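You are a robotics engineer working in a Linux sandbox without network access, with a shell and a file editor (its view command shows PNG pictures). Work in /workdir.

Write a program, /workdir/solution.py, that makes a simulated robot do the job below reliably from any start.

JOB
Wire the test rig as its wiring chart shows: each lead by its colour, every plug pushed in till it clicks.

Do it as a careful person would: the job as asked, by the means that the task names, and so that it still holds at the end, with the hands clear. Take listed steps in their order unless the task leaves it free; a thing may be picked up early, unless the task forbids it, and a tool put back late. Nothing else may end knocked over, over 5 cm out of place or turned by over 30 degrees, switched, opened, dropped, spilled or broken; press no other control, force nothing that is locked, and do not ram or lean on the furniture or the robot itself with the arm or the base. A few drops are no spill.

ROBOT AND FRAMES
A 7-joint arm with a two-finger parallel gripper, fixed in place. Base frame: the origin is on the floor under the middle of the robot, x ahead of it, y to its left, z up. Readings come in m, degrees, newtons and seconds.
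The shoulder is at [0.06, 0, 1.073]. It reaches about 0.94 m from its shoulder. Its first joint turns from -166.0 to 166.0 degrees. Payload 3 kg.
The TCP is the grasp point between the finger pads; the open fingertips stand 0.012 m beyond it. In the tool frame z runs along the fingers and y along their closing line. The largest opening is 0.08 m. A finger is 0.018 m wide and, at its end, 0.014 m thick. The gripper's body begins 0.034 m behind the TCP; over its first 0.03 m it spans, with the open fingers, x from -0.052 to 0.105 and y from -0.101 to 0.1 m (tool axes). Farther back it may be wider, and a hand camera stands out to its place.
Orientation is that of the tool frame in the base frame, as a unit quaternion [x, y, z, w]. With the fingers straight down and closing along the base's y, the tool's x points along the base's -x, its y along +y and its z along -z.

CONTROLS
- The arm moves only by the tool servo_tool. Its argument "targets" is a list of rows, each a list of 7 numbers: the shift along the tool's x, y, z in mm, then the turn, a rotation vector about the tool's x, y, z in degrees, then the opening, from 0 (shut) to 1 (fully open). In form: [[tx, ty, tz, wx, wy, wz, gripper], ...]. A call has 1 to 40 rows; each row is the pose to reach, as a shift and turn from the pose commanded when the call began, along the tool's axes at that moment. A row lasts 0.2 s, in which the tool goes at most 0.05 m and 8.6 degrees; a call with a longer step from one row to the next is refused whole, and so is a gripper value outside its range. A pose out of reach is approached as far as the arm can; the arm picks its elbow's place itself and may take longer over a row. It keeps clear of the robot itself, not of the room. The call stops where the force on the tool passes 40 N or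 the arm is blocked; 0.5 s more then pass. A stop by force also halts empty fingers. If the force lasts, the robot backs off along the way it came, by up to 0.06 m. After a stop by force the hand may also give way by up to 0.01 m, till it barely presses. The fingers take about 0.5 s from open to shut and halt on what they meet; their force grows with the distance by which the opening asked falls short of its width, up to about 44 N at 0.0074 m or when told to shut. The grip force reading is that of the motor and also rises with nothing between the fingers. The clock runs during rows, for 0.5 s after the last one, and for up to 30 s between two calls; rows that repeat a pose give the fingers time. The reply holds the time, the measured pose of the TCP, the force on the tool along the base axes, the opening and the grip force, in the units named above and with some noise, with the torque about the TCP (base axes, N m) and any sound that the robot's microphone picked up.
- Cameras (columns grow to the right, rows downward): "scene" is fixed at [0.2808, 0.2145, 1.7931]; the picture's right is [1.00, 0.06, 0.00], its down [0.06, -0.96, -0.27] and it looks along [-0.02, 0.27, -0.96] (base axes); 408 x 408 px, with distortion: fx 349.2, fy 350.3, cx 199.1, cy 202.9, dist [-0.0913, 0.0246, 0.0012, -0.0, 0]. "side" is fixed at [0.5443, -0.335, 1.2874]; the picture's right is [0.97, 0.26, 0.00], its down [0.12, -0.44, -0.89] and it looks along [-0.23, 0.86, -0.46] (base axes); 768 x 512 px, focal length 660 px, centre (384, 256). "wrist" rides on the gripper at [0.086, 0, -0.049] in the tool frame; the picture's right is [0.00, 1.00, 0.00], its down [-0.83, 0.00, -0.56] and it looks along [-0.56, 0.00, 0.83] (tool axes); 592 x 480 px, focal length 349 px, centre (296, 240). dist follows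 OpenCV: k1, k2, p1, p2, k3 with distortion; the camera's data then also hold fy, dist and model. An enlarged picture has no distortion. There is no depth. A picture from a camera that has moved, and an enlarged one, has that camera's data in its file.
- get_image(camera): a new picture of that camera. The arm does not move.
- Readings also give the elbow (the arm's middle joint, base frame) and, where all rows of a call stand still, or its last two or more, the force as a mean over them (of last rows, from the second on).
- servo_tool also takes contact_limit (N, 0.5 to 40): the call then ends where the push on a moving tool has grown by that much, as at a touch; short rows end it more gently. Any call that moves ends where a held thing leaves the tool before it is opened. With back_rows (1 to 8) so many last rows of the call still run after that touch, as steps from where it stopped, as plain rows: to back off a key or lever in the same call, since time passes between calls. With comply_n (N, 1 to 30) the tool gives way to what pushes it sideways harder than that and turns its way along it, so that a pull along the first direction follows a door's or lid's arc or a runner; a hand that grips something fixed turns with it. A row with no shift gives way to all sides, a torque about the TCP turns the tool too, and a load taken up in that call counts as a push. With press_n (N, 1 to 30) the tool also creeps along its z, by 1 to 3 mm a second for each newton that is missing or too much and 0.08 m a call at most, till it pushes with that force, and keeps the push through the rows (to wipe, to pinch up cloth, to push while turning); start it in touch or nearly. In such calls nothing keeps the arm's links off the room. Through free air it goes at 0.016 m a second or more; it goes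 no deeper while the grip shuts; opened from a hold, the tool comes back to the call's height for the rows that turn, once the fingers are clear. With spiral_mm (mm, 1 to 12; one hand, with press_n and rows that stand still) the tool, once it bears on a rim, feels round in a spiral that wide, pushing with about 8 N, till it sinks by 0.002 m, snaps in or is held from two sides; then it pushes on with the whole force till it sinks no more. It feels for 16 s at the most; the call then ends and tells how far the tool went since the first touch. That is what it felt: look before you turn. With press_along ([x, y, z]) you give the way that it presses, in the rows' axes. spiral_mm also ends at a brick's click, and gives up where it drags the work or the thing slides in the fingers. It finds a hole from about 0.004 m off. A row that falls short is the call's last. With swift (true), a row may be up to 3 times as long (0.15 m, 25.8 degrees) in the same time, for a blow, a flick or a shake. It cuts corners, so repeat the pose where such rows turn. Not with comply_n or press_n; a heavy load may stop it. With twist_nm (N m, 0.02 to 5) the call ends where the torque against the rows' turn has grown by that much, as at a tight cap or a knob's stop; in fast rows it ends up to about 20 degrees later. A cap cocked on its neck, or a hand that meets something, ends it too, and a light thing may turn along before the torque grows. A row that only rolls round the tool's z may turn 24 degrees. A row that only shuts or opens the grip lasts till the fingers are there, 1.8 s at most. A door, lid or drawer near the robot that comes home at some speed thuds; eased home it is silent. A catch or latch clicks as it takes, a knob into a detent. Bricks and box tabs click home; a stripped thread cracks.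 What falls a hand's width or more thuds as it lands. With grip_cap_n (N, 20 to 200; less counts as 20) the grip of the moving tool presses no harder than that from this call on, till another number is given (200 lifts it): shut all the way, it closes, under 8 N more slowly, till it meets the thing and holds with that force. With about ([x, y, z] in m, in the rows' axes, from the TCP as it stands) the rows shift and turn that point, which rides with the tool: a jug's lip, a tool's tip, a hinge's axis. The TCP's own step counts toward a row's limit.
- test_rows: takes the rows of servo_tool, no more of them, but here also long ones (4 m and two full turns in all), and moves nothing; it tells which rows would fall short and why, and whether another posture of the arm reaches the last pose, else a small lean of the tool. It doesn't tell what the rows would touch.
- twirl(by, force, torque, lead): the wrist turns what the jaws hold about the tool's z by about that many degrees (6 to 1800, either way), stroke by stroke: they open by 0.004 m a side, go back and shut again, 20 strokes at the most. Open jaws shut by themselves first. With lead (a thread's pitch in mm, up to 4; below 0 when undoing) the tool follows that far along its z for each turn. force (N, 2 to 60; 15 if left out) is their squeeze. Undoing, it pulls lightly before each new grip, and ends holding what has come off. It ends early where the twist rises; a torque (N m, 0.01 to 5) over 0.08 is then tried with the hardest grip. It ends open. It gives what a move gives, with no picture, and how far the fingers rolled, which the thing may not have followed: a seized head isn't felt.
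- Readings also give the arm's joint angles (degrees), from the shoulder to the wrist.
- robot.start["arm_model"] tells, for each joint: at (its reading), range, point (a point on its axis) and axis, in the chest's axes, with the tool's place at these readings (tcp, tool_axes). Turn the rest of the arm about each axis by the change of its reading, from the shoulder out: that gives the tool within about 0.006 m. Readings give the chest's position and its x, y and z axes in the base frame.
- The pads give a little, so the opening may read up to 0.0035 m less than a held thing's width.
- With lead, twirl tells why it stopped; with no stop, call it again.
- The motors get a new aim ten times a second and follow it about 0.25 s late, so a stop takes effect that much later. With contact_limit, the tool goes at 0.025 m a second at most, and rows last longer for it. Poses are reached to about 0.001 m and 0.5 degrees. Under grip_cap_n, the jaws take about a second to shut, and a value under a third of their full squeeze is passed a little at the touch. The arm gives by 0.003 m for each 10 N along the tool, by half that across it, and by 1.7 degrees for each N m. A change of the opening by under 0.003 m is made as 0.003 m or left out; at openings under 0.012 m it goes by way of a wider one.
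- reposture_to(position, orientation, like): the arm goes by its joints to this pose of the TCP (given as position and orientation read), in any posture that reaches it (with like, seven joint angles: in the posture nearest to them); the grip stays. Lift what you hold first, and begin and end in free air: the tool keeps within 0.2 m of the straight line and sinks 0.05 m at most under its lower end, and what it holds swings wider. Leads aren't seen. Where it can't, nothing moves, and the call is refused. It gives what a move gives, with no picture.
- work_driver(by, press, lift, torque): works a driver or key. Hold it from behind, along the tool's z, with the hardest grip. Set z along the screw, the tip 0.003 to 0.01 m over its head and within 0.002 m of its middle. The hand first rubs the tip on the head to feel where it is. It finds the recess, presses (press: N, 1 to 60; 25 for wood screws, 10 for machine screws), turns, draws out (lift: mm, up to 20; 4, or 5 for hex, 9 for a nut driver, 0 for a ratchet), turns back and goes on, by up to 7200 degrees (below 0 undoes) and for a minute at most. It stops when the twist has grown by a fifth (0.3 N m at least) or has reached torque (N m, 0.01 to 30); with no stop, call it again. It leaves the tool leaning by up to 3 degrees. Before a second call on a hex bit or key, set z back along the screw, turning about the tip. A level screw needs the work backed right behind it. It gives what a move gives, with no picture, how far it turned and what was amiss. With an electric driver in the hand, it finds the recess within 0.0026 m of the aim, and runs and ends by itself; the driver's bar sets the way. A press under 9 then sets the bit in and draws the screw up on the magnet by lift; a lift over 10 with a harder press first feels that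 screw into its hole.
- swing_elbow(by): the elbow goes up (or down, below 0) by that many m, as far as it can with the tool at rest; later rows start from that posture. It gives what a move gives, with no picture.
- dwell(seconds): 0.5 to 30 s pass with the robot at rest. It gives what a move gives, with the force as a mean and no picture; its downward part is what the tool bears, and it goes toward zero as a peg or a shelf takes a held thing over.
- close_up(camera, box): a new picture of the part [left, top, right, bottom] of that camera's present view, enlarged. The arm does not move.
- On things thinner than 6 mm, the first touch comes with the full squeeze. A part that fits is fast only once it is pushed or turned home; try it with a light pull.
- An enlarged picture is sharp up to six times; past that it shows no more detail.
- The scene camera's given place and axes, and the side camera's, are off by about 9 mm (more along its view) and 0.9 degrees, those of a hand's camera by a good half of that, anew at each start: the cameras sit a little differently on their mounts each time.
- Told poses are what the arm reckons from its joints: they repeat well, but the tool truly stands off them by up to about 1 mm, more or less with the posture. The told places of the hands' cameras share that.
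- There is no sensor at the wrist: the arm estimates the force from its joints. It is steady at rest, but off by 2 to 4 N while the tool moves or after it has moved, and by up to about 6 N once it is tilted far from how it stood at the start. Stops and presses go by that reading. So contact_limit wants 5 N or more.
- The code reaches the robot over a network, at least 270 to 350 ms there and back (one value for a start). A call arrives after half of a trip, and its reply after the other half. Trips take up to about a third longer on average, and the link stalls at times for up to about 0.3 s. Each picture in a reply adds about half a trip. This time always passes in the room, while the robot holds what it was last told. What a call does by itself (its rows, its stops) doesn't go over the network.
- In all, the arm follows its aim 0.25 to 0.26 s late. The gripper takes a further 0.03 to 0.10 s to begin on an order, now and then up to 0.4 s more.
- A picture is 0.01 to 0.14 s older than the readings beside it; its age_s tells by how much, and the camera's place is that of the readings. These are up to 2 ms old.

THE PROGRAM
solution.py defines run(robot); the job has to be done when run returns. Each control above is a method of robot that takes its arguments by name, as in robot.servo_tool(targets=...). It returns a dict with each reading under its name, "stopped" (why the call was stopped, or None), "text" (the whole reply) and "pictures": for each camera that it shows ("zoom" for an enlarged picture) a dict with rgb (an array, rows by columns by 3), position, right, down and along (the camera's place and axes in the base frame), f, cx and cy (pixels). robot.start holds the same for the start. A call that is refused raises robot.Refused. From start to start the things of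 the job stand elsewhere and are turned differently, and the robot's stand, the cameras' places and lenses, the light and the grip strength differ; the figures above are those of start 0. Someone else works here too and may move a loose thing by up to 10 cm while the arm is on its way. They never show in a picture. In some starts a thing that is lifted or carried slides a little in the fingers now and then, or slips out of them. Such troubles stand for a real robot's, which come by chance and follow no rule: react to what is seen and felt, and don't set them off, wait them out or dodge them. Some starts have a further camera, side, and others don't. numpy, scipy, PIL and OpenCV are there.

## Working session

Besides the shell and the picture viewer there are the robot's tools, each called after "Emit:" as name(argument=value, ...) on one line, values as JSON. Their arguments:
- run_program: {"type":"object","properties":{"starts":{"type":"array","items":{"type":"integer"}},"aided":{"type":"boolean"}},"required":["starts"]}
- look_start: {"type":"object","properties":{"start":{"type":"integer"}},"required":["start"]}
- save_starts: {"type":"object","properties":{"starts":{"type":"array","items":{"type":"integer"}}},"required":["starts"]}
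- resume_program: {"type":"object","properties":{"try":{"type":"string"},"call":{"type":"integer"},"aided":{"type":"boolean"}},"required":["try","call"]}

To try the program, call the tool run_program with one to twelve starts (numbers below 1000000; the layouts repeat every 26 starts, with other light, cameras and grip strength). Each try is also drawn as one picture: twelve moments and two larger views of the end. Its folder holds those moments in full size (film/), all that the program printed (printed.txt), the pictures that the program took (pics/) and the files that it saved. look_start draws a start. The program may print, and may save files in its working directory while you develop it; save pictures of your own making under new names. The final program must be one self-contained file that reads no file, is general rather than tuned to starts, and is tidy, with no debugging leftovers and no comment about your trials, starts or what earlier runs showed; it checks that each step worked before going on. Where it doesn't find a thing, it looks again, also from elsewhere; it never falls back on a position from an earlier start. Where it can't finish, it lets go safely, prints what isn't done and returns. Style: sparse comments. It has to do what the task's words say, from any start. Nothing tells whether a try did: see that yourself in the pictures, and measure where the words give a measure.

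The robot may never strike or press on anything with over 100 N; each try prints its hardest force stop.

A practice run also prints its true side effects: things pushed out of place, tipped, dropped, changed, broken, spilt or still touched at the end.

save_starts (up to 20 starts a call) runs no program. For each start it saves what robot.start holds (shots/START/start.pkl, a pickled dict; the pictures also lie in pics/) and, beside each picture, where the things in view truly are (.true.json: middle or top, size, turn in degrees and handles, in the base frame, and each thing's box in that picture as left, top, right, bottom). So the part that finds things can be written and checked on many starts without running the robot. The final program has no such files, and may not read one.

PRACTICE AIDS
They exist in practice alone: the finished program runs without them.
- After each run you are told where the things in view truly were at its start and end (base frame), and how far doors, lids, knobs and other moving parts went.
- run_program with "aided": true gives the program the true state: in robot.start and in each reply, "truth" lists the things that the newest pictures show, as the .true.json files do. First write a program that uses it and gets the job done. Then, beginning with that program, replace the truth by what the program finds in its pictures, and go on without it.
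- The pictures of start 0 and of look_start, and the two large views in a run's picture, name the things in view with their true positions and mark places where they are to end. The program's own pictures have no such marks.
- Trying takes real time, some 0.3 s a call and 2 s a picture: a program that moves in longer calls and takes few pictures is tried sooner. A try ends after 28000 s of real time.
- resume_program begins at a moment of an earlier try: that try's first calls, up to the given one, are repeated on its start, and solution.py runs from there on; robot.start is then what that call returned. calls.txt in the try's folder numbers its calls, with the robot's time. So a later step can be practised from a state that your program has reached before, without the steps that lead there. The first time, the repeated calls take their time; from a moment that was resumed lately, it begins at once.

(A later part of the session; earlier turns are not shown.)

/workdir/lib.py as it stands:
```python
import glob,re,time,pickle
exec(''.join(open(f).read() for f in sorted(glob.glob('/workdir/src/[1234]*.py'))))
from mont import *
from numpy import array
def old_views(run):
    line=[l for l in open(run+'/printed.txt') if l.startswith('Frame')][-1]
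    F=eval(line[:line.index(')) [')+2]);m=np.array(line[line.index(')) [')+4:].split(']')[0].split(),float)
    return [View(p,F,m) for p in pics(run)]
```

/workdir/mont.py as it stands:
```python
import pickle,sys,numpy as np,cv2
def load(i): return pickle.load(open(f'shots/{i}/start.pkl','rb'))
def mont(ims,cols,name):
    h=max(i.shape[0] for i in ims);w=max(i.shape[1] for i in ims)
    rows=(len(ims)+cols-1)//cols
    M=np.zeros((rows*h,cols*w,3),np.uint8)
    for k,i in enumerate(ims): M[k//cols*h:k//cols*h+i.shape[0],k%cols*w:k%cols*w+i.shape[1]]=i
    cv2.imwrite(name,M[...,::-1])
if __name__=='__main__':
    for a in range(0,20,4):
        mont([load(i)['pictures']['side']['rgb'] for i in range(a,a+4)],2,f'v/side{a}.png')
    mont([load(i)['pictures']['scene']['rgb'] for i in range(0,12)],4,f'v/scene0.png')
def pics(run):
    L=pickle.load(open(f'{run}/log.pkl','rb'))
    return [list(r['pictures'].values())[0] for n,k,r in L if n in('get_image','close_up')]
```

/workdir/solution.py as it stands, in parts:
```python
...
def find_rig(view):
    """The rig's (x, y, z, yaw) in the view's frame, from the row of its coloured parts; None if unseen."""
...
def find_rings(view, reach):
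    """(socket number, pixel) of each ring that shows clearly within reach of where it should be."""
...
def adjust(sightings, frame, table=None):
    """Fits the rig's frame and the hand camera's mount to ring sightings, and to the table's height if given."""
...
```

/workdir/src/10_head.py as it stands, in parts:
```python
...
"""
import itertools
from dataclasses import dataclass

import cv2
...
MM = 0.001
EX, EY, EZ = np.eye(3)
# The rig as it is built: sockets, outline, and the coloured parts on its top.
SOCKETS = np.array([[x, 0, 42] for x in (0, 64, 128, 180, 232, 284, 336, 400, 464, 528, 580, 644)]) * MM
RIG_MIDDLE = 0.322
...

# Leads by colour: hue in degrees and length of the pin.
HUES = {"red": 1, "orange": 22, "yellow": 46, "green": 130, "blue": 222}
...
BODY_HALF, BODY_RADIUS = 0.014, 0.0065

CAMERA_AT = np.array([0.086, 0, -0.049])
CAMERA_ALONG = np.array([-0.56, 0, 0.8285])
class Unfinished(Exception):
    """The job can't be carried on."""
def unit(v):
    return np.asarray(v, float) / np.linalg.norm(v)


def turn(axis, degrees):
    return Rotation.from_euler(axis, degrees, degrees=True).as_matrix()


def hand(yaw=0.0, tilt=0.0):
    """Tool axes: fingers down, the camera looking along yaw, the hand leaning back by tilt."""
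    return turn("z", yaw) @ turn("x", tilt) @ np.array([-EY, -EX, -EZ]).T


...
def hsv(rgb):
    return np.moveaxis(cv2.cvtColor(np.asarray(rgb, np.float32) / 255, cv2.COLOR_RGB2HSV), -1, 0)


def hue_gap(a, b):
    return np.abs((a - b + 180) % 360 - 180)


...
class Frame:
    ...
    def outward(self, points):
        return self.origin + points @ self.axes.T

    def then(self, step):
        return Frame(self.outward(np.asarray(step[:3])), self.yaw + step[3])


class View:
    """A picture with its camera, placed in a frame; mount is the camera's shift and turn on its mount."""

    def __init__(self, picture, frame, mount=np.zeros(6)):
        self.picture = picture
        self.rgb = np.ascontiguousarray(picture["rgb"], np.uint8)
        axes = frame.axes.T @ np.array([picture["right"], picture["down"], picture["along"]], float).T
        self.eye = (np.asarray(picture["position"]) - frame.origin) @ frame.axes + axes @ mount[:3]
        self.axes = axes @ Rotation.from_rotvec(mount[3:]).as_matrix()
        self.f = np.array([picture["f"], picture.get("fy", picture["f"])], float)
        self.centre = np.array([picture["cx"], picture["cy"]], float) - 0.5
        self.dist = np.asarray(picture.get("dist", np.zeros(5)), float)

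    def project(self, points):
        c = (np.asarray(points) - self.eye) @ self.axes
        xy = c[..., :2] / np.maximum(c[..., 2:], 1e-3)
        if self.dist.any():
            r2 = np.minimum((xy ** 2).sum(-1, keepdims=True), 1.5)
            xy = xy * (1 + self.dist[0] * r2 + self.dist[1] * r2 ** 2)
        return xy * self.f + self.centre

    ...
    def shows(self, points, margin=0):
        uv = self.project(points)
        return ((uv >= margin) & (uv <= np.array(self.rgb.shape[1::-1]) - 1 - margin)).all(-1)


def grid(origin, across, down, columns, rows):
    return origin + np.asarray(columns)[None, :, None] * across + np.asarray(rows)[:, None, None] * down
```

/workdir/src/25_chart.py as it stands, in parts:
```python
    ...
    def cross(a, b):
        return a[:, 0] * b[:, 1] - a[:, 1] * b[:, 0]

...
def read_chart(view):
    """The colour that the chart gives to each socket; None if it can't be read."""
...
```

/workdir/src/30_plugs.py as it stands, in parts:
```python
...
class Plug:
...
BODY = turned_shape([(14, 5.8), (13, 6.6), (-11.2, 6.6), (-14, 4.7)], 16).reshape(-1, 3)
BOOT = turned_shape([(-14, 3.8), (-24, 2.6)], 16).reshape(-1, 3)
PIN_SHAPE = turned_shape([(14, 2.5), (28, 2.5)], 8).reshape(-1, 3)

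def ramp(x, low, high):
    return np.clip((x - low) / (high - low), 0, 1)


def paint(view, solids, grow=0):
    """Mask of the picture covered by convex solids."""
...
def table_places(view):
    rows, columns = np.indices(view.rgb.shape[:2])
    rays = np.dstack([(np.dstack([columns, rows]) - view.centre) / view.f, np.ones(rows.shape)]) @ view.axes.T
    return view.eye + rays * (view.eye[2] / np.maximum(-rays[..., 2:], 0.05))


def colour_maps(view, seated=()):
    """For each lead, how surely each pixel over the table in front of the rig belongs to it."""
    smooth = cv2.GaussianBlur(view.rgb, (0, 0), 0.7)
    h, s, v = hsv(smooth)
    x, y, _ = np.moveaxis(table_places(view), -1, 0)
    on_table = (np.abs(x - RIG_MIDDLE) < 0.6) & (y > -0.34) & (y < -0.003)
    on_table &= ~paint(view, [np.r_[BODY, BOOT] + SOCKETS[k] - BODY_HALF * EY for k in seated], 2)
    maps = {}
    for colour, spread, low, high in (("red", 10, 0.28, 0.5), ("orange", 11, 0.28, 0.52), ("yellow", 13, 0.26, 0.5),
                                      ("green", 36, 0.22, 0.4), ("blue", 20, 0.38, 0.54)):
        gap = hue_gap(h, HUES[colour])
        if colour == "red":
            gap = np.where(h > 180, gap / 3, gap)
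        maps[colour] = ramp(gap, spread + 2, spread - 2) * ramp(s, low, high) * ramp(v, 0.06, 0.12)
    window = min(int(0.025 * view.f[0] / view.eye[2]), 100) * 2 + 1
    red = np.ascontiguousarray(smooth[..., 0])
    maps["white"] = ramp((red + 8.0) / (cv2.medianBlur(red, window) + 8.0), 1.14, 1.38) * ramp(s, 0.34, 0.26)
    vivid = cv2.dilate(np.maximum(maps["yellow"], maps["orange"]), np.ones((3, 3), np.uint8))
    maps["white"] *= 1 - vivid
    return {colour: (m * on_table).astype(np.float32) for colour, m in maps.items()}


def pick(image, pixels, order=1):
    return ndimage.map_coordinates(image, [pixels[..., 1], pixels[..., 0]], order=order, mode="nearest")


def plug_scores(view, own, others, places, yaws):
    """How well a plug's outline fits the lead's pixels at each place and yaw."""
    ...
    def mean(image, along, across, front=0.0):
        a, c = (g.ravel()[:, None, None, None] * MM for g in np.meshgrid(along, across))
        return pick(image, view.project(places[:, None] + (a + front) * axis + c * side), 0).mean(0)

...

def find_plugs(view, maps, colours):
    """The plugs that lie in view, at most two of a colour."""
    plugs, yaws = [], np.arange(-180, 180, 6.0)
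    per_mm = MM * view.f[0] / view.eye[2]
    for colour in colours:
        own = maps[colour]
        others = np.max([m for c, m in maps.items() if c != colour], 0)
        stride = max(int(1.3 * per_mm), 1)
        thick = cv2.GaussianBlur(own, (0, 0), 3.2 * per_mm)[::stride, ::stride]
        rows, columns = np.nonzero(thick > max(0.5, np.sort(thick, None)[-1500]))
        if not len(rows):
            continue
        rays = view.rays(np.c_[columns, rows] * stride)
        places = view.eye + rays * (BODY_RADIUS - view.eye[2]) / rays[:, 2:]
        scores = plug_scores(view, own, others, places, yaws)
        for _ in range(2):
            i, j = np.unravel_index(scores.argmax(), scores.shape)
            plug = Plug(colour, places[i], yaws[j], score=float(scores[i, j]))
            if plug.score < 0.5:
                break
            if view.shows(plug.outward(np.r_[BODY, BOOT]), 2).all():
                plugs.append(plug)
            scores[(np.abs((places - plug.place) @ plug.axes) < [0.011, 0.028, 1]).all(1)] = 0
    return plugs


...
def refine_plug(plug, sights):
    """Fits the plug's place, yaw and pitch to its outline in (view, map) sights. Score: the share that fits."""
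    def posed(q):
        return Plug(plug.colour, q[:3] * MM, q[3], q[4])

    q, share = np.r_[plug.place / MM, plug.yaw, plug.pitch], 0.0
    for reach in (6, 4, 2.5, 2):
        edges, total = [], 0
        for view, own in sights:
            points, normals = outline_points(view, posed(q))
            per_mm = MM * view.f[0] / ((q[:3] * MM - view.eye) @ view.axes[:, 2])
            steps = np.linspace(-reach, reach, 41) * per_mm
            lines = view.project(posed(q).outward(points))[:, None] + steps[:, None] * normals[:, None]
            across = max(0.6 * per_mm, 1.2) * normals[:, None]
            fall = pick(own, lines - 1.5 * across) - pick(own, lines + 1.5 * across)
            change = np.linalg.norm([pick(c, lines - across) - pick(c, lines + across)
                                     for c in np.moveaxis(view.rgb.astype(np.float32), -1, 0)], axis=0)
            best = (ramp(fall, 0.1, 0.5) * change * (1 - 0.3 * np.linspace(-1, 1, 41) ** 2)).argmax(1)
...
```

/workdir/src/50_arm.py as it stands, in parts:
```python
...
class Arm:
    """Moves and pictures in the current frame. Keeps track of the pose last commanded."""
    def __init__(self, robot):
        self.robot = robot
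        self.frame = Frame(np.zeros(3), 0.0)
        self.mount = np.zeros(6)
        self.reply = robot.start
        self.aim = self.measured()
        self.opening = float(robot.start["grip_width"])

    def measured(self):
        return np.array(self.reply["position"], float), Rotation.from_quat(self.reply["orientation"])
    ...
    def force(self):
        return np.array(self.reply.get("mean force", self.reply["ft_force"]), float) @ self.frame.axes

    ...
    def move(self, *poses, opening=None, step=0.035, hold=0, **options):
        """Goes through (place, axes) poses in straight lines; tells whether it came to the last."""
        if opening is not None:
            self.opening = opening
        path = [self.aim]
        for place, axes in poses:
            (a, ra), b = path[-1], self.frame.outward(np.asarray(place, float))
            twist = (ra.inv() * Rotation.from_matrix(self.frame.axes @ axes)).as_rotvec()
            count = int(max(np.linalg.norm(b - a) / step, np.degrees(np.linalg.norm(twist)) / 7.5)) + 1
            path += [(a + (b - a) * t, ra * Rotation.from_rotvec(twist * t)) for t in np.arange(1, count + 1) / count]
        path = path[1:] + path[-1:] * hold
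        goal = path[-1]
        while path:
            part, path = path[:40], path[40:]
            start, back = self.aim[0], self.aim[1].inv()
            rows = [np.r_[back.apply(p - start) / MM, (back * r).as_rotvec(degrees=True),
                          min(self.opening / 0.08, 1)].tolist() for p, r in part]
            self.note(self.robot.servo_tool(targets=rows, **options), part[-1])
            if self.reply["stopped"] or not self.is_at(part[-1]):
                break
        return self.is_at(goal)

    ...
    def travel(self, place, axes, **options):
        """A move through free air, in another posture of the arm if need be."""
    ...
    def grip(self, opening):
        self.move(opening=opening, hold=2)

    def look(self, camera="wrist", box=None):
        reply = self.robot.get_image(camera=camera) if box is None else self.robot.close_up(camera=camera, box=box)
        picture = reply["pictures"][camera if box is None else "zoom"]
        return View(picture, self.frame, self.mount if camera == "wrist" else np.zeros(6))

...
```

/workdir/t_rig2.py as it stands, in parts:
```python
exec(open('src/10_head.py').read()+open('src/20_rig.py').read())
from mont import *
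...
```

```bash
cd /workdir && cat > /tmp/edit.py <<'EOF'
s=open('src/10_head.py').read()
s=s.replace('[x, 0, 42] for','[x, 0, 42.4] for')
s=s.replace('import itertools\n','import itertools\nfrom collections import Counter\n')
s=s.replace('''mount=np.zeros(6)):
        self.picture = picture
''','''mount=np.zeros(6), fingers=()):
        self.picture, self.fingers = picture, list(fingers)
''')
open('src/10_head.py','w').write(s)

s=open('src/30_plugs.py').read()
i=s.index('def colour_maps');j=s.index('def pick(')
s=s[:i]+'''def table_mask(rgb, usable, sure):
    """The usable pixels that lie within the table's top, given some that surely do."""
    ratio = np.log((rgb + 8.0) / (np.median(rgb[sure], 0) + 8))
    alike = usable & (np.abs(ratio.mean(2)) < 0.7) & (np.ptp(ratio, axis=2) < 0.16)
    alike = cv2.morphologyEx(alike.astype(np.uint8), cv2.MORPH_OPEN, np.ones((13, 13), np.uint8)) | sure
    return usable & (cv2.fillConvexPoly(np.zeros_like(alike), cv2.convexHull(cv2.findNonZero(alike)), 1) > 0)


class Sight:
    """A view of the table in front of the rig, with a map for each lead of how surely a pixel belongs to it."""

    def __init__(self, view, seated=()):
        self.view = view
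        rgb = cv2.GaussianBlur(view.rgb, (0, 0), 0.7)
        x, y, _ = np.moveaxis(table_places(view), -1, 0)
        usable = (np.abs(x - RIG_MIDDLE) < 0.6) & (y > -0.34) & (y < -0.005) & ~paint(view, view.fingers, 8)
        usable &= ~paint(view, [np.r_[BODY, BOOT] + SOCKETS[k] - BODY_HALF * EY for k in seated], 2)
        sure = usable & (y > -0.2) & (np.abs(x - RIG_MIDDLE) < 0.4)
        self.valid = table_mask(rgb, usable, sure) if sure.any() else sure
        maps = {colour: vivid_map(rgb, colour) for colour in HUES}
        weight = self.valid.astype(np.float32)
        around = cv2.blur(rgb[..., 0] * weight, (121, 121)) / np.maximum(cv2.blur(weight, (121, 121)), 1e-4)
        window = min(int(0.025 * view.f[0] / view.eye[2]), 58) * 2 + 1
        table = cv2.medianBlur(np.where(self.valid, rgb[..., 0], np.clip(around, 0, 255)).astype(np.uint8), window)
        maps["white"] = ramp((rgb[..., 0] + 8.0) / (table + 8.0), 1.14, 1.38) * ramp(hsv(rgb)[1], 0.34, 0.26)
        maps["white"] *= 1 - cv2.dilate(np.maximum(maps["yellow"], maps["orange"]), np.ones((3, 3), np.uint8))
        self.maps = {colour: (m * self.valid).astype(np.float32) for colour, m in maps.items()}


'''+s[j:]
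s=s.replace('''def table_mask(''','''def vivid_map(rgb, colour):
    spread, low, high = VIVID[colour]
    h, s, v = hsv(rgb)
    gap = hue_gap(h, HUES[colour])
    if colour == "red":
        gap = np.where(h > 180, gap / 3, gap)
    return ramp(gap, spread + 2, spread - 2) * ramp(s, low, high) * ramp(v, 0.06, 0.12)


def table_mask(''')
s=s.replace('''def find_plugs(view, maps, colours):
    """The plugs that lie in view, at most two of a colour."""
    plugs, yaws = [], np.arange(-180, 180, 6.0)
''','''def find_plugs(sight, colours):
    """The plugs that lie in sight, at most two of a colour."""
    view, maps, plugs, yaws = sight.view, sight.maps, [], np.arange(-180, 180, 6.0)
''')
s=s.replace('to its outline in (view, map) sights.','to its outline.')
s=s.replace('''        for view, own in sights:
            points, normals''','''        for sight in sights:
            view, own = sight.view, sight.maps[plug.colour]
            points, normals''')
s=s.replace('''def ramp(x''','''def ramp(x''')
s=s.rstrip('\n')+'''


def place_plug(plug, sights):
    """The plug as close sights show it near where it was thought to lie; None where they don't agree."""
    found, across = [], []
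    for sight in sights:
        seen = min(find_plugs(sight, [plug.colour]), key=lambda p: np.linalg.norm(p.place - plug.place), default=None)
        if seen is None or np.linalg.norm(seen.place - plug.place) > 0.03:
            return None
        ray = unit(seen.place - sight.view.eye)
        found.append(seen)
        across.append(np.eye(3) - np.outer(ray, ray))
    place = np.linalg.solve(sum(across), sum(a @ p.place for a, p in zip(across, found)))
    if max(np.linalg.norm(a @ (place - p.place)) for a, p in zip(across, found)) > 0.005:
        return None
    return refine_plug(Plug(plug.colour, place, max(found, key=lambda p: p.score).yaw), sights)


def lies_still(plug, sight):
    others = np.max([m for c, m in sight.maps.items() if c != plug.colour] + [~sight.valid], 0)
    score = plug_scores(sight.view, sight.maps[plug.colour], others, plug.place[None], plug.yaw + np.arange(-4, 5, 4))
    return score.max() > 0.5


def clutter_round(plug, sights):
    """Points near the plug that the sights show as filled by a lead, and which of them are its own lead's."""
    offsets = np.mgrid[-50:51:2, -66:67:2, 2:51:2].reshape(3, -1).T * MM
    points = plug.place * [1, 1, 0] + offsets @ turn("z", plug.yaw).T
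    votes, empty = np.zeros((len(PIN), len(points)), int), np.zeros(len(points), bool)
    for sight in sights:
        view, pixels = sight.view, sight.view.project(points)
        seen = view.shows(points) & (pick(sight.valid.astype(np.uint8), pixels, 0) > 0)
        itself = paint(view, [plug.outward(BODY), plug.outward(BOOT)], 4)
        pin = paint(view, [plug.outward(PIN_SHAPE)], 4)
        filled = itself | pin
        for k, colour in enumerate(PIN):
            lead = ndimage.binary_dilation(ndimage.binary_erosion(sight.maps[colour] > 0.5), iterations=2)
            filled |= lead
            if colour == plug.colour:
                lead &= ~itself
            if colour in (plug.colour, "white"):
                lead &= ~pin
            votes[k] += seen & (pick(lead.astype(np.uint8), pixels, 0) > 0)
        empty |= seen & (pick(filled.astype(np.uint8), pixels, 0) == 0)
    keep = (votes.max(0) >= 2) & ~empty
    return points[keep], votes.argmax(0)[keep] == list(PIN).index(plug.colour)


'''
open('src/30_plugs.py','w').write(s)
s=open('src/10_head.py').read()
s=s.replace('# Leads by colour: hue in degrees and length of the pin.','# Leads by colour: hue in degrees; its spread and the saturations from doubtful to sure; length of the pin.')
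s=s.replace('PIN = {','''VIVID = {"red": (10, 0.28, 0.5), "orange": (11, 0.28, 0.52), "yellow": (13, 0.26, 0.5),
         "green": (36, 0.22, 0.4), "blue": (20, 0.38, 0.54)}
PIN = {''')
open('src/10_head.py','w').write(s)

s=open('src/50_arm.py').read()
i=s.index('    def look(self')
s=s[:i]+'''    def spare_reach(self, place, axes):
        """How far the arm is from its full stretch at this pose."""
        along = self.frame.axes @ axes[:, 2]
        wrist = self.frame.outward(place) - WRIST_BACK * along - self.shoulder
        aside = np.linalg.norm(np.cross(wrist, along)) - WRIST_ASIDE
        return FULL_STRETCH - np.hypot(wrist @ along, aside)

    def look(self, camera="wrist", box=None):
        reply = self.robot.get_image(camera=camera) if box is None else self.robot.close_up(camera=camera, box=box)
        picture = reply["pictures"][camera if box is None else "zoom"]
        if camera != "wrist":
            return View(picture, self.frame)
        fingers = [self.place + ((FINGER + self.width / 2 * EY) * [1, side, 1]) @ self.axes.T for side in (-1, 1)]
        return View(picture, self.frame, self.mount, fingers)

    def look_at(self, target, distance, yaw=0.0, tilt=0.0):
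        """A picture centred on the target; the hand leans back further where the arm wouldn't reach."""
        for lean in np.arange(tilt, 50, 3):
            axes = hand(yaw, lean)
            place = np.asarray(target) - axes @ (CAMERA_ALONG * distance + CAMERA_AT)
            if self.spare_reach(place, axes) > 0.015:
                break
        self.travel(place, axes, opening=WIDE)
        return self.look()


'''
s=s.replace('''        self.opening = float(robot.start["grip_width"])
''','''        self.opening = float(robot.start["grip_width"])
        self.shoulder = robot.start["chest position"] + np.array(robot.start["arm_model"]["point"][0])
''').replace('self.opening / 0.08','self.opening / WIDE')
open('src/50_arm.py','w').write(s)
s=open('src/10_head.py').read()
s=s.replace('''CAMERA_AT =''','''# The arm, and the hand in the tool's frame.
FULL_STRETCH, WRIST_BACK, WRIST_ASIDE = 0.719, 0.207, 0.088
WIDE = 0.08
FINGER = np.array([[x, y, z] for x in (-10, 10) for y, z in ((0, 12), (15, 12), (0, -25), (38, -25))]) * MM
CAMERA_AT =''')
open('src/10_head.py','w').write(s)
EOF
python3 /tmp/edit.py
cat > src/40_grasps.py <<'EOF'
# ---------------------------------------------------------------- grasps

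def slab(x, y, z):
    return grid(z * EZ, EX, EY, np.linspace(*x), np.linspace(*y)).reshape(-1, 3) * MM


HAND_UNDERSIDE = np.r_[slab((-21, 21, 5), (-102, 102, 25), -34), slab((68, 115, 5), (-14, 14, 4), -38),
                       slab((-52, -28, 3), (-30, 30, 5), -58), slab((-32, 32, 3), (-104, 104, 9), -56),
                       slab((-10, 10, 3), (-46, 46, 12), -26), slab((-10, 10, 3), (-30, 30, 7), 3)]
INSERT_TILTS = (-5, 28)


@dataclass
class Grasp:
    place: np.ndarray
    yaw: float
    tilt: float
    opening: float
    entry: np.ndarray  # where the fingers come down, to slide along the plug from there
    cost: float

    @property
    def axes(self):
        return hand(self.yaw, self.tilt)


def hand_fits(place, axes, seated):
    """Whether the hand keeps off the table, the rig and the plugs in it."""
    x, y, z = (place + HAND_UNDERSIDE @ axes.T).T
    height = np.select([y > 0.05, y > 0.004, y > -0.004, y > -0.008], [0.2, 0.09, 0.076, 0.015], 0.003)
    for k in seated:
        height = np.maximum(height, (np.abs(x - SOCKETS[k, 0]) < 0.008) * (y > -0.034) * 0.0495)
    return bool((z > height).all())


def grip_place(plug, yaw, tilt, along=0.0, raised=0.0):
    lowest = 0.001 + raised + 0.012 * np.cos(np.radians(tilt)) + 0.009 * abs(np.sin(np.radians(tilt)))
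    point, down = plug.outward((along - 0.002) * EY), hand(yaw, tilt)[:, 2]
    return point + down * max(lowest - point[2], 0.003) / down[2]


def finger_paths(clutter, own, place, axes, straight):
    """(cost, opening, shift aside, entry ahead) for ways of getting the fingers round a plug."""
    ahead, aside, _ = ((place - clutter) @ axes).T
    for opening, shift in ((26, 0), (19, 0), (24, -3), (24, 3), (32, -7), (32, 7)):
        lane = np.abs(aside - shift * MM) < (opening / 2 + 15) * MM + np.maximum(clutter[:, 2] - 0.02, 0) / 2
        tail = own & (np.abs(aside) < 0.007) & (ahead < -0.018)
        row = ahead[lane & ~tail] / MM
        for entry in (0, 12, -12, 22, -22, 32, -32, 44, -44) if straight else (0,):
            under = np.sum(np.abs(row - entry) < 11)
            swept = np.sum(np.abs(row - entry / 2) < 11 + abs(entry) / 2)
            cost = min(under / 12, 4) + under / 100 + swept / 400 + abs(opening - 26) / 20 + abs(shift) / 20
            yield cost + (entry != 0) * 0.8 + abs(entry) / 60, opening * MM, shift * MM, entry * MM


def plan_grasp(plug, socket, clutter, own, seated, spare_reach, tried=()):
    """The best way to take the plug; a reversed or very slanted hold only serves to lay it down better."""
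    options = []
    for swing, tilt, along, raised in itertools.product((0, 15, -15, 30, -30, 42, -42, 180, 160, -160, 140, -140),
                                                        (12, 17, 21, 6, 0, -12), (0, -0.005, 0.003), (0, 0.0035)):
        yaw = (plug.yaw + swing + 180) % 360 - 180
        slant = tilt - plug.pitch
        at_socket = SOCKETS[socket] - 0.016 * EY - 0.008 * hand(0, slant)[:, 2]
        direct = (abs(swing) < 90 and INSERT_TILTS[0] + 3 < slant < INSERT_TILTS[1] - 3
                  and spare_reach(at_socket, hand(0, slant)) > 0.008)
        if -80 < yaw < 150 and not (raised and abs(tilt) > 6):
            cost = min(abs(swing), 180 - abs(swing)) / 14 + abs(slant - 12) / 20 + abs(along) * 100 + raised * 500
            options.append((cost + (0 if direct else 5), yaw, swing, tilt, along, raised))
    best = None
    for cost, yaw, swing, tilt, along, raised in sorted(options):
        if best and cost >= best.cost:
            break
        axes, place = hand(yaw, tilt), grip_place(plug, yaw, tilt, along, raised)
        if not hand_fits(place, axes, seated) or spare_reach(place, axes) < 0.004:
            continue
        near = clutter[:, 2] > 1.3 * raised
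        for more, opening, shift, entry in sorted(finger_paths(clutter[near], own[near], place, axes, swing % 180 == 0)):
            side, forward, _ = turn("z", yaw).T
            grasp = Grasp(place + shift * side, yaw, tilt, opening, place + shift * side + entry * forward, cost + more)
            grasp.cost += 2.5 * sum(np.linalg.norm(grasp.entry - g.entry) < 0.009 and hue_gap(yaw, g.yaw) < 20
                                    for g in tried)
            if (not best or grasp.cost < best.cost) and hand_fits(grasp.entry, axes, seated) \
                    and spare_reach(grasp.entry, axes) > 0.004:
                best = grasp
    return best


def hindrance(plug, points, seated):
    """How much these lead points and seated plugs are in the way of a plain grasp."""
    aside, ahead, _ = np.abs((points - plug.place) @ turn("z", plug.yaw)).T
    gap = np.hypot(np.maximum(aside - 0.015, 0) * 0.7, np.maximum(ahead - 0.008, 0)).min(initial=1)
    pose = grip_place(plug, plug.yaw, 12), hand(plug.yaw, 12)
    return np.exp(-(gap / 0.015) ** 2) + (hand_fits(*pose, ()) and not hand_fits(*pose, seated))


def hanging_loop(sockets):
    """Roughly where a lead will hang between its two sockets."""
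    left, right = SOCKETS[sockets, 0]
    a = np.linspace(0, np.pi, 80)
    depth = 0.152 - 0.25 * (right - left)
    return np.c_[(left + right) / 2 + (right - left) / 2 * np.cos(a), -0.038 - depth * np.sin(a) ** 0.8, 0 * a]


def first_lead(plugs, lying, chart):
    """The colour to begin with, so that the leads get in each other's way as little as may be."""
    colours = sorted({p.colour for p in plugs})
    cost = Counter()
    for first, later in itertools.permutations(colours, 2):
        sockets = [k for k, c in enumerate(chart) if c == first]
        cost[first, later] = 0.01 * (chart.index(first) < chart.index(later))
        for plug in plugs:
            if plug.colour == first:
                cost[first, later] += 1.5 * hindrance(plug, lying[later], ())
            elif plug.colour == later:
                cost[first, later] += hindrance(plug, hanging_loop(sockets), sockets)
    return min(itertools.permutations(colours), key=lambda o: sum(map(cost.get, itertools.combinations(o, 2))))[0]


EOF
cat > src/60_job.py <<'EOF'
# ---------------------------------------------------------------- the job

RING_VIEWS = ((0.09, 0.22, 35, 15), (0.13, 0.2, -15, 18), (0.30, 0.2, 0, -10),
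              (0.36, 0.22, 35, 15), (0.52, 0.22, -35, 15), (0.58, 0.2, 15, 18))
CLEAR_HEIGHT = 0.11
HELD_BOX = [196, 260, 396, 422]


class Job:
    def __init__(self, robot):
        self.arm = Arm(robot)
        self.chart = None
        self.seated = set()
        self.failures = Counter()
        self.tried = []

    def spot_rig(self):
        """The rig's rough frame from whichever camera shows it, with the hand moved aside if none does."""
        arm = self.arm
        place, axes = arm.place, arm.axes
        cameras = [c for c in ("scene", "wrist", "side") if c in arm.robot.start["pictures"]]
        for swing in (0, 25, -25, 50, -50):
            if swing:
                arm.travel(arm.shoulder + turn("z", swing) @ (place - arm.shoulder) + 0.08 * EZ, turn("z", swing) @ axes)
            for camera in cameras[:None if swing else 2]:
                view = arm.look(camera) if swing else View(arm.robot.start["pictures"][camera], arm.frame)
                pose = find_rig(view)
                if pose is not None:
                    frame = arm.frame.then(pose)
                    x, y, z = (arm.shoulder - frame.origin) @ frame.axes
                    if -0.3 < x < 0.95 and -0.9 < y < -0.35 and 0.15 < z < 0.5:
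                        return frame
        raise Unfinished("the rig wasn't found")

    def measure_rig(self):
        arm = self.arm
        for distance, yaw in ((0.5, 0), (0.56, 10), (0.6, -10)):
            pose = find_rig(arm.look_at([RIG_MIDDLE, 0, 0.042], distance, yaw, 3))
            if pose is not None:
                arm.frame = arm.frame.then(pose)
                break
        else:
            raise Unfinished("the hand's camera doesn't show the rig")
        self.chart = self.chart or self.study_chart()
        for further in (0, 0.02, 0.04):
            views = [arm.look_at([x, 0, 0.042], distance + further, yaw, tilt) for x, distance, yaw, tilt in RING_VIEWS]
            sightings = [(view.picture, find_rings(view, 0.02)) for view in views]
            if sum(len(rings) >= 2 for _, rings in sightings) >= 4:
                frame, mount, miss = adjust(sightings, arm.frame)
                if miss < 0.8:
                    arm.frame, arm.mount = frame, mount
                    return
        raise Unfinished("the sockets weren't found")

    def study_chart(self):
        for aside, height, tilt in ((0, 0.36, 28), (0.08, 0.38, 26), (-0.08, 0.38, 26), (0, 0.44, 18), (0, 0.33, 34)):
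            self.arm.travel([RIG_MIDDLE + aside, -0.06, height], hand(0, tilt))
            chart = read_chart(self.arm.look())
            if chart:
                return chart
        raise Unfinished("the chart can't be read")

    def open_sockets(self, colour=None):
        return [k for k, c in enumerate(self.chart) if k not in self.seated and colour in (c, None)]

    def survey(self, colours):
        """The loose plugs of these leads, and where each lead lies."""
        wanted = {c: len(self.open_sockets(c)) for c in colours}
        row = SOCKETS[[c in colours for c in self.chart], 0]
        low, high, middle = row[0], row[-1], (row[0] + row[-1]) / 2
        stops = [(middle, 0, -12)] if high - low < 0.3 else [(high - 0.11, 0, -12), (low + 0.12, 0, -12)]
        stops += [(middle + 0.08, 20, -22), (middle - 0.08, -20, 4), (high + 0.08, 0, -20), (low - 0.06, 20, -20)]
        plugs, lying = [], {c: np.zeros((0, 3)) for c in colours}
        for x, yaw, tilt in stops:
            sight = Sight(self.arm.look_at([x, -0.09, 0], 0.35, yaw, tilt), self.seated)
            places = table_places(sight.view)
            lying = {c: np.r_[lying[c], places[ndimage.binary_erosion(sight.maps[c] > 0.5)]] for c in colours}
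            seen, plugs = plugs + find_plugs(sight, colours), []
            for plug in sorted(seen, key=lambda p: -p.score):
                same = [p for p in plugs if p.colour == plug.colour]
                if len(same) < wanted[plug.colour] and all(np.linalg.norm(p.place - plug.place) > 0.011 for p in plugs):
                    plugs.append(plug)
            if sum(p.score > 0.65 for p in plugs) == sum(wanted.values()):
                break
        return plugs, lying

    def next_plug(self):
        """A plug and its socket: the other end of a lead that is begun, else the first end of the best lead."""
        left = Counter(self.chart[k] for k in self.open_sockets())
        rank = {c: (self.failures[c] // 3, count) for c, count in left.items()}
        colours = [c for c in left if rank[c] == min(rank.values())]
        if self.failures[colours[0]] >= 9:
            raise Unfinished("some plugs couldn't be found, taken or pushed home")
        plugs, lying = self.survey(colours)
        if not plugs:
            self.failures.update(3 * colours)
            return None, None
        colour = first_lead(plugs, lying, self.chart)
        ends = sorted((p for p in plugs if p.colour == colour), key=lambda p: p.outward(-0.09 * EY)[0])
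        sockets = self.open_sockets(colour)
        if len(ends) == 1:
            return ends[0], min(sockets, key=lambda k: abs(SOCKETS[k, 0] - ends[0].place[0]))

        def cost(i):
            plug, other = ends[i], ends[1 - i]
            cramped = not hand_fits(grip_place(plug, plug.yaw, 12), hand(plug.yaw, 12), self.seated)
            return (2 * cramped + hindrance(other, np.zeros((0, 3)), [sockets[i]]) - 2 * plug.score
                    + 4 * np.linalg.norm(plug.place - SOCKETS[sockets[i]])
                    + sum(np.linalg.norm(g.place - plug.place) < 0.02 for g in self.tried))

        i = min((0, 1), key=cost)
        return ends[i], sockets[i]

    def approach(self, plug, socket):
        """Looks at the plug from close by and goes over it. Gives the plug as it lies, and a grasp if there is one."""
        arm, sights = self.arm, []
        for side in (-1, 1):
            target = np.minimum(plug.place, [1, -0.05, 1]) + side * 0.055 * plug.axes[:, 0]
            sights.append(Sight(arm.look_at(np.minimum(target, [1, -0.03, 1]), 0.19, 0, -12), self.seated))
        plug = place_plug(plug, sights)
        if plug is None:
            return None, None
        grasp = plan_grasp(plug, socket, *clutter_round(plug, sights), self.seated, arm.spare_reach, self.tried)
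        if grasp is None:
            return plug, None
        arm.travel([*grasp.place[:2], CLEAR_HEIGHT], grasp.axes)
        sights.append(Sight(arm.look(), self.seated))
        if not lies_still(plug, sights[-1]):
            return None, None
        plug = refine_plug(plug, sights)
        return plug, plan_grasp(plug, socket, *clutter_round(plug, sights), self.seated, arm.spare_reach, self.tried)

    def take(self, grasp):
        arm, axes = self.arm, grasp.axes
        arm.move((grasp.entry - 0.06 * axes[:, 2], axes), opening=grasp.opening, hold=2)
        arm.move((grasp.entry - 0.016 * axes[:, 2], axes), step=0.012)
        arm.move((grasp.entry, axes), step=0.002, contact_limit=6)
        if arm.place[2] > grasp.entry[2] + 0.003:
            return False
        if not np.allclose(grasp.entry, grasp.place):
            arm.move((grasp.place, axes), step=0.003, contact_limit=7)
        if np.linalg.norm(arm.place - grasp.place) > 0.004:
            return False
        arm.grip(0)
        return 0.0108 < arm.width < 0.0138

    def let_go(self):
        arm = self.arm
        arm.grip(max(arm.opening, 0.022))
        place, axes = arm.place, arm.axes
        arm.move((place - axes[:, 2] * max(CLEAR_HEIGHT - place[2], 0), axes), step=0.015)

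    def connect(self, plug, socket):
        arm = self.arm
        plug, grasp = self.approach(plug, socket)
        if grasp is None:
            return False
        if not self.take(grasp):
            self.tried.append(grasp)
            return False
        offset = (plug.place - arm.place) @ arm.axes * [1, 0, 1]
        axes = hand(0, grasp.tilt - plug.pitch)
        pin = PIN[plug.colour]

        def pose(depth):
            return SOCKETS[socket] + (depth - pin - BODY_HALF) * EY - axes @ offset, axes

        def depth():
            return arm.place[1] - pose(0)[0][1]

        x, y, z = arm.place
        y = min(y, -0.07)
        arm.look(box=HELD_BOX)
        arm.move(([x, y, z + 0.012], grasp.axes), ([x, y, 0.066], grasp.axes),
                 ([SOCKETS[socket, 0], -0.075, 0.066], axes), pose(-0.03), step=0.015)
        arm.look(box=HELD_BOX)
        if arm.width < 0.0108:
            return False
        arm.move(pose(-0.004), step=0.008)
        arm.move(pose(0.005), step=0.001, contact_limit=8)
        if depth() < 0.002:
            arm.move(hold=5, press_n=20, spiral_mm=5, press_along=(EY @ axes).tolist())
        target = pin + 0.002
        while not arm.reply.get("heard") and target < pin + 0.008 and arm.force[1] > -32 and depth() > 0.002:
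            arm.move(pose(target), step=0.001)
            target += 0.001
        return bool(arm.reply.get("heard"))

    def wire(self):
        self.arm.frame = self.spot_rig()
        self.measure_rig()
        while self.open_sockets():
            plug, socket = self.next_plug()
            if plug is None:
                continue
            if self.connect(plug, socket):
                self.seated.add(socket)
            else:
                self.failures[plug.colour] += 1
            self.let_go()


def run(robot):
    job = Job(robot)
    try:
        job.wire()
    except Unfinished as reason:
        print("Not done:", reason)
    for x in (0.53, 0.12):
        job.arm.look_at([x, -0.09, 0], 0.35, 0, -12)
EOF
cat > dev_tail.py <<'EOF'


import pickle as _pk, sys as _sys, time as _time, traceback as _tb
_run = run
_ev = []
_txt = open('trace.txt', 'w')
def _p(*a):
    print(*a, file=_txt, flush=True)
class _Rec:
    def __init__(s, robot):
        s.r = robot; s.start = robot.start; s.Refused = robot.Refused; s.n = 0
    def __getattr__(s, name):
        def call(**kw):
            s.n += 1
            try:
                return getattr(s.r, name)(**kw)
            except s.Refused as e:
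                _p('REFUSED', name, e); raise
        return call
def _short(x):
    if isinstance(x, Plug): return f'<{x.colour} {(x.place*1000).round(1).tolist()} yaw {x.yaw:.1f} pitch {x.pitch:.1f} s {x.score:.2f}>'
    if isinstance(x, Grasp): return f'<G {(x.place*1000).round(1).tolist()} yaw {x.yaw:.0f} tilt {x.tilt} open {x.opening*1000:.0f} entry {((x.entry-x.place)*1000).round(0).tolist()} cost {x.cost:.2f}>'
    if isinstance(x, (tuple, list)): return '(' + ', '.join(_short(i) for i in x) + ')'
    if isinstance(x, dict): return '{}'
    if isinstance(x, np.ndarray): return str((x*1000).round(1).tolist()) if x.size < 7 else f'arr{x.shape}'
    if isinstance(x, Sight): return f'v{x.view._id}'
    if isinstance(x, View): return f'v{getattr(x,"_id",None)}'
    if isinstance(x, float): return f'{x:.4g}'
    if isinstance(x, (Job, Arm)) or callable(x): return ''
    return str(x)
def _plain(x):
    if isinstance(x, (Plug, Grasp)): return (type(x).__name__, dict(vars(x)))
    if isinstance(x, Sight): return ('view', x.view._id)
    if isinstance(x, View): return ('view', getattr(x, '_id', None))
    if isinstance(x, (tuple, list, set)): return [_plain(i) for i in x]
    if isinstance(x, (Job, Arm, dict)) or callable(x): return None
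    return x
_views = []
_fails = []
def _wrap(owner, name):
    f = owner[name] if isinstance(owner, dict) else getattr(owner, name)
    def g(*a, **k):
        n = _rec.n
        r = f(*a, **k)
        _p(f'[{n}-{_rec.n}] {name}', _short(a), '->', _short(r)); _ev.append((name, n, _plain(a), _plain(r)))
        if name == 'connect' and not r: _fails.append(f'{a[1].colour[0]}{a[2]}@{n}')
        return r
    if isinstance(owner, dict): owner[name] = g
    else: setattr(owner, name, g)
for _n in ('place_plug', 'plan_grasp', 'lies_still', 'fit_held', 'aim_ring', 'seat_of', 'plan_pull'):
    if _n in globals(): _wrap(globals(), _n)
for _n in list(vars(Job)):
    if _n[0] != '_' and _n not in ('open_sockets', 'let_go', 'spot_rig', 'sight'): _wrap(Job, _n)
_look = Arm.look
def _look2(self, camera='wrist', box=None):
    v = _look(self, camera, box); v._id = len(_views)
    pic = dict(v.picture); pic['rgb'] = cv2.imencode('.png', v.rgb)[1]
    _views.append(dict(picture=pic, origin=self.frame.origin, yaw=self.frame.yaw, mount=self.mount * (camera == 'wrist'), fingers=v.fingers,
                       place=self.place, axes=self.axes, width=self.width, call=_rec.n, box=box, seated=set(_job.seated)))
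    return v
Arm.look = _look2
_note = Arm.note
def _note2(self, reply, *a, **k):
    _note(self, reply, *a, **k)
    f = _sys._getframe(1)
    while f.f_code.co_name in ('move', 'travel', 'grip'): f = f.f_back
    if f.f_code.co_name != 'look_at' or reply['stopped'] or reply.get('heard'):
        extra = [l for l in reply['text'].split('\n') if l.split(':')[0] not in reply and not l.startswith('truth')]
        _p(f'   {_rec.n} t{reply["time"]:.0f} {f.f_code.co_name}', (self.place*1000).round(1).tolist(), 'F', self.force.round(1).tolist(), 'w', round(self.width*1000, 1), reply.get('heard') or '', (reply['stopped'] or '')[:50], *[e[:300] for e in extra])
Arm.note = _note2
_init = Job.__init__
def _init2(self, robot):
    global _job
    _job = self; _init(self, robot)
Job.__init__ = _init2
def run(robot):
    global _rec
    _rec = _Rec(robot); t = _time.time()
    try:
        _run(_rec)
    except Exception:
        print(_tb.format_exc()[-700:])
    finally:
        print('seated', len(_job.seated), 'fails', *_fails, 'cpu', round(_time.process_time()), 'real', round(_time.time() - t))
        _pk.dump(dict(views=_views, ev=_ev), open('log.pkl', 'wb'))
EOF
cat > build.sh <<'EOF'
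#!/bin/sh
cd /workdir
if [ "$1" = final ]; then cat src/*.py > solution.py; else cat src/*.py dev_tail.py > solution.py; fi
python3 -c "import solution" && (python3 -m pyflakes solution.py 2>/dev/null; wc -l solution.py)
EOF
chmod +x build.sh; ./build.sh
cat >> lib.py <<'EOF'
class Log:
    def __init__(s,run):
        s.run=run;d=pickle.load(open(run+'/log.pkl','rb'));s.V=d['views'];s.ev=d['ev']
    def view(s,i):
        d=s.V[i];p=dict(d['picture']);p['rgb']=cv2.imdecode(p['rgb'],1)
        return View(p,Frame(d['origin'],d['yaw']),d['mount'],d['fingers'])
    def sight(s,i): return Sight(s.view(i),s.V[i]['seated'])
    def im(s,i): return np.ascontiguousarray(s.view(i).rgb[::-1,::-1])
def label(im,t):
    im=np.ascontiguousarray(im);cv2.putText(im,str(t),(4,16),0,0.55,(0,0,0),3);cv2.putText(im,str(t),(4,16),0,0.55,(255,255,0),1);return im
def small(im,f): return cv2.resize(im,None,fx=f,fy=f,interpolation=cv2.INTER_AREA)
EOF
cat > t2.py <<'EOF'
from lib import *
for run in sorted(glob.glob('runs/006_*'))[3:7]:
    V=old_views(run)
    S=[Sight(v) for v in V[8:10]]
    P=[p for s in S for p in find_plugs(s,PIN)]
    lying={c:np.concatenate([table_places(s.view)[ndimage.binary_erosion(s.maps[c]>.5)] for s in S]) for c in PIN}
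    t=time.time();print(run,len(P),first_lead(P,lying,read_chart(V[1])),[len(l) for l in lying.values()])
    p=[p for p in P if p.colour=='white'][0];q=place_plug(p,S);print(q)
    if q:
        c=clutter_round(q,S);print(len(c[0]),plan_grasp(q,4,*c,[],lambda a,b:1),time.time()-t)
EOF
python3 t2.py
```

```text
1047 solution.py
runs/006_start15 15 red [1610, 2293, 2351, 1185, 1905, 2642]
Plug(colour='white', place=array([ 0.31275988, -0.08543473,  0.00808048]), yaw=np.float64(30.84373918822132), pitch=np.float64(-2.479402604704152), score=0.7733333333333333)
675 Grasp(place=array([ 0.31448634, -0.08832589,  0.01460898]), yaw=np.float64(30.84373918822132), tilt=12, opening=0.026000000000000002, entry=array([ 0.31448634, -0.08832589,  0.01460898]), cost=np.float64(0.1239701302352076)) 0.7620058059692383
runs/006_start16 14 white [2098, 1964, 3562, 1867, 2144, 2255]
Plug(colour='white', place=array([ 0.26309798, -0.08525987,  0.00692252]), yaw=np.float64(-14.289356312254256), pitch=np.float64(-1.4140578288741106), score=0.7922077922077922)
71 Grasp(place=array([ 0.26220383, -0.0887705 ,  0.01460898]), yaw=np.float64(-14.289356312254256), tilt=12, opening=0.026000000000000002, entry=array([ 0.26220383, -0.0887705 ,  0.01460898]), cost=np.float64(0.07070289144370552)) 0.8706390857696533
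runs/006_start19 15 red [1796, 1861, 2068, 1227, 1913, 2882]
Plug(colour='white', place=array([ 0.29463237, -0.08785738,  0.0075501 ]), yaw=np.float64(30.488956434560492), pitch=np.float64(-1.1509099994375782), score=0.76)
493 Grasp(place=array([ 0.29640384, -0.09086607,  0.01460898]), yaw=np.float64(30.488956434560492), tilt=12, opening=0.026000000000000002, entry=array([ 0.29640384, -0.09086607,  0.01460898]), cost=np.float64(0.057545499971878925)) 0.8032872676849365
runs/006_start21 15 red [1963, 2852, 3327, 969, 2034, 2332]
Plug(colour='white', place=array([ 0.25604261, -0.05450426,  0.00768379]), yaw=np.float64(28.045782483047617), pitch=np.float64(-1.2958042133980558), score=0.6216216216216216)
157 Grasp(place=array([ 0.25837231, -0.05887737,  0.01542828]), yaw=np.float64(28.045782483047617), tilt=21, opening=0.026000000000000002, entry=array([ 0.25837231, -0.05887737,  0.01542828]), cost=np.float64(0.5147902106699028)) 0.6695940494537354
```

```bash
cd /workdir && python3 - <<'EOF'
s=open('dev_tail.py').read()
s=s.replace("                return getattr(s.r, name)(**kw)\n","                s.last = getattr(s.r, name)(**kw); return s.last\n")
s=s.replace("seated=set(_job.seated)))","seated=set(_job.seated), truth=_rec.last.get('truth')))")
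open('dev_tail.py','w').write(s)
EOF
./build.sh
```

```text
1047 solution.py
```

Emit:
run_program(starts=[0], aided=true)

```text
start 0: the program ran to its end; ended at 570 s after 329 calls; force stops 0; side effects: none; picture: runs/007_start0/film.png
truly, at the start (base frame, m): blue lead middle [0.121, 0.631, 0.743]; blue plug middle [0.122, 0.732, 0.746], turned -16.0 degrees; blue plug middle [0.172, 0.718, 0.746], turned -16.0 degrees; yellow lead middle [0.228, 0.485, 0.743]; yellow plug middle [0.224, 0.577, 0.746], turned -17.0 degrees; yellow plug middle [0.286, 0.583, 0.746], turned -23.0 degrees; white lead middle [0.244, 0.477, 0.745]; white plug middle [0.316, 0.548, 0.747], turned -61.0 degrees; white plug middle [0.34, 0.512, 0.746], turned -56.0 degrees; green lead middle [0.335, 0.389, 0.743]; green plug middle [0.407, 0.46, 0.746], turned -59.0 degrees; green plug middle [0.433, 0.415, 0.746], turned -62.0 degrees; orange lead middle [0.423, 0.343, 0.743]; orange plug middle [0.506, 0.402, 0.746], turned -70.0 degrees; orange plug middle [0.522, 0.353, 0.746], turned -70.0 degrees; red lead middle [0.52, 0.24, 0.743]
truly, at the end (base frame, m): blue lead middle [0.119, 0.705, 0.753]; blue plug middle [0.196, 0.767, 0.782], turned -46.0 degrees; blue plug middle [0.196, 0.748, 0.747], turned -46.0 degrees; yellow lead middle [0.215, 0.615, 0.761]; yellow plug middle [0.243, 0.723, 0.782], turned -45.0 degrees; yellow plug middle [0.325, 0.641, 0.782], turned -45.0 degrees; white lead middle [0.356, 0.48, 0.762]; white plug middle [0.361, 0.604, 0.782], turned -45.0 degrees; white plug middle [0.48, 0.486, 0.782], turned -46.0 degrees; green lead middle [0.429, 0.44, 0.814]; green plug middle [0.396, 0.565, 0.783], turned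 -43.0 degrees; green plug middle [0.524, 0.439, 0.782], turned -46.0 degrees; orange lead middle [0.44, 0.401, 0.759]; orange plug middle [0.433, 0.529, 0.781], turned -44.0 degrees; orange plug middle [0.569, 0.394, 0.782], turned -45.0 degrees; red lead middle [0.561, 0.267, 0.762]
Not done: some plugs couldn't be found, taken or pushed home
seated 11 fails b2@168 b2@183 b2@191 b2@279 b2@287 b2@295 b2@303 b2@311 b2@319 cpu 54 real 618
```

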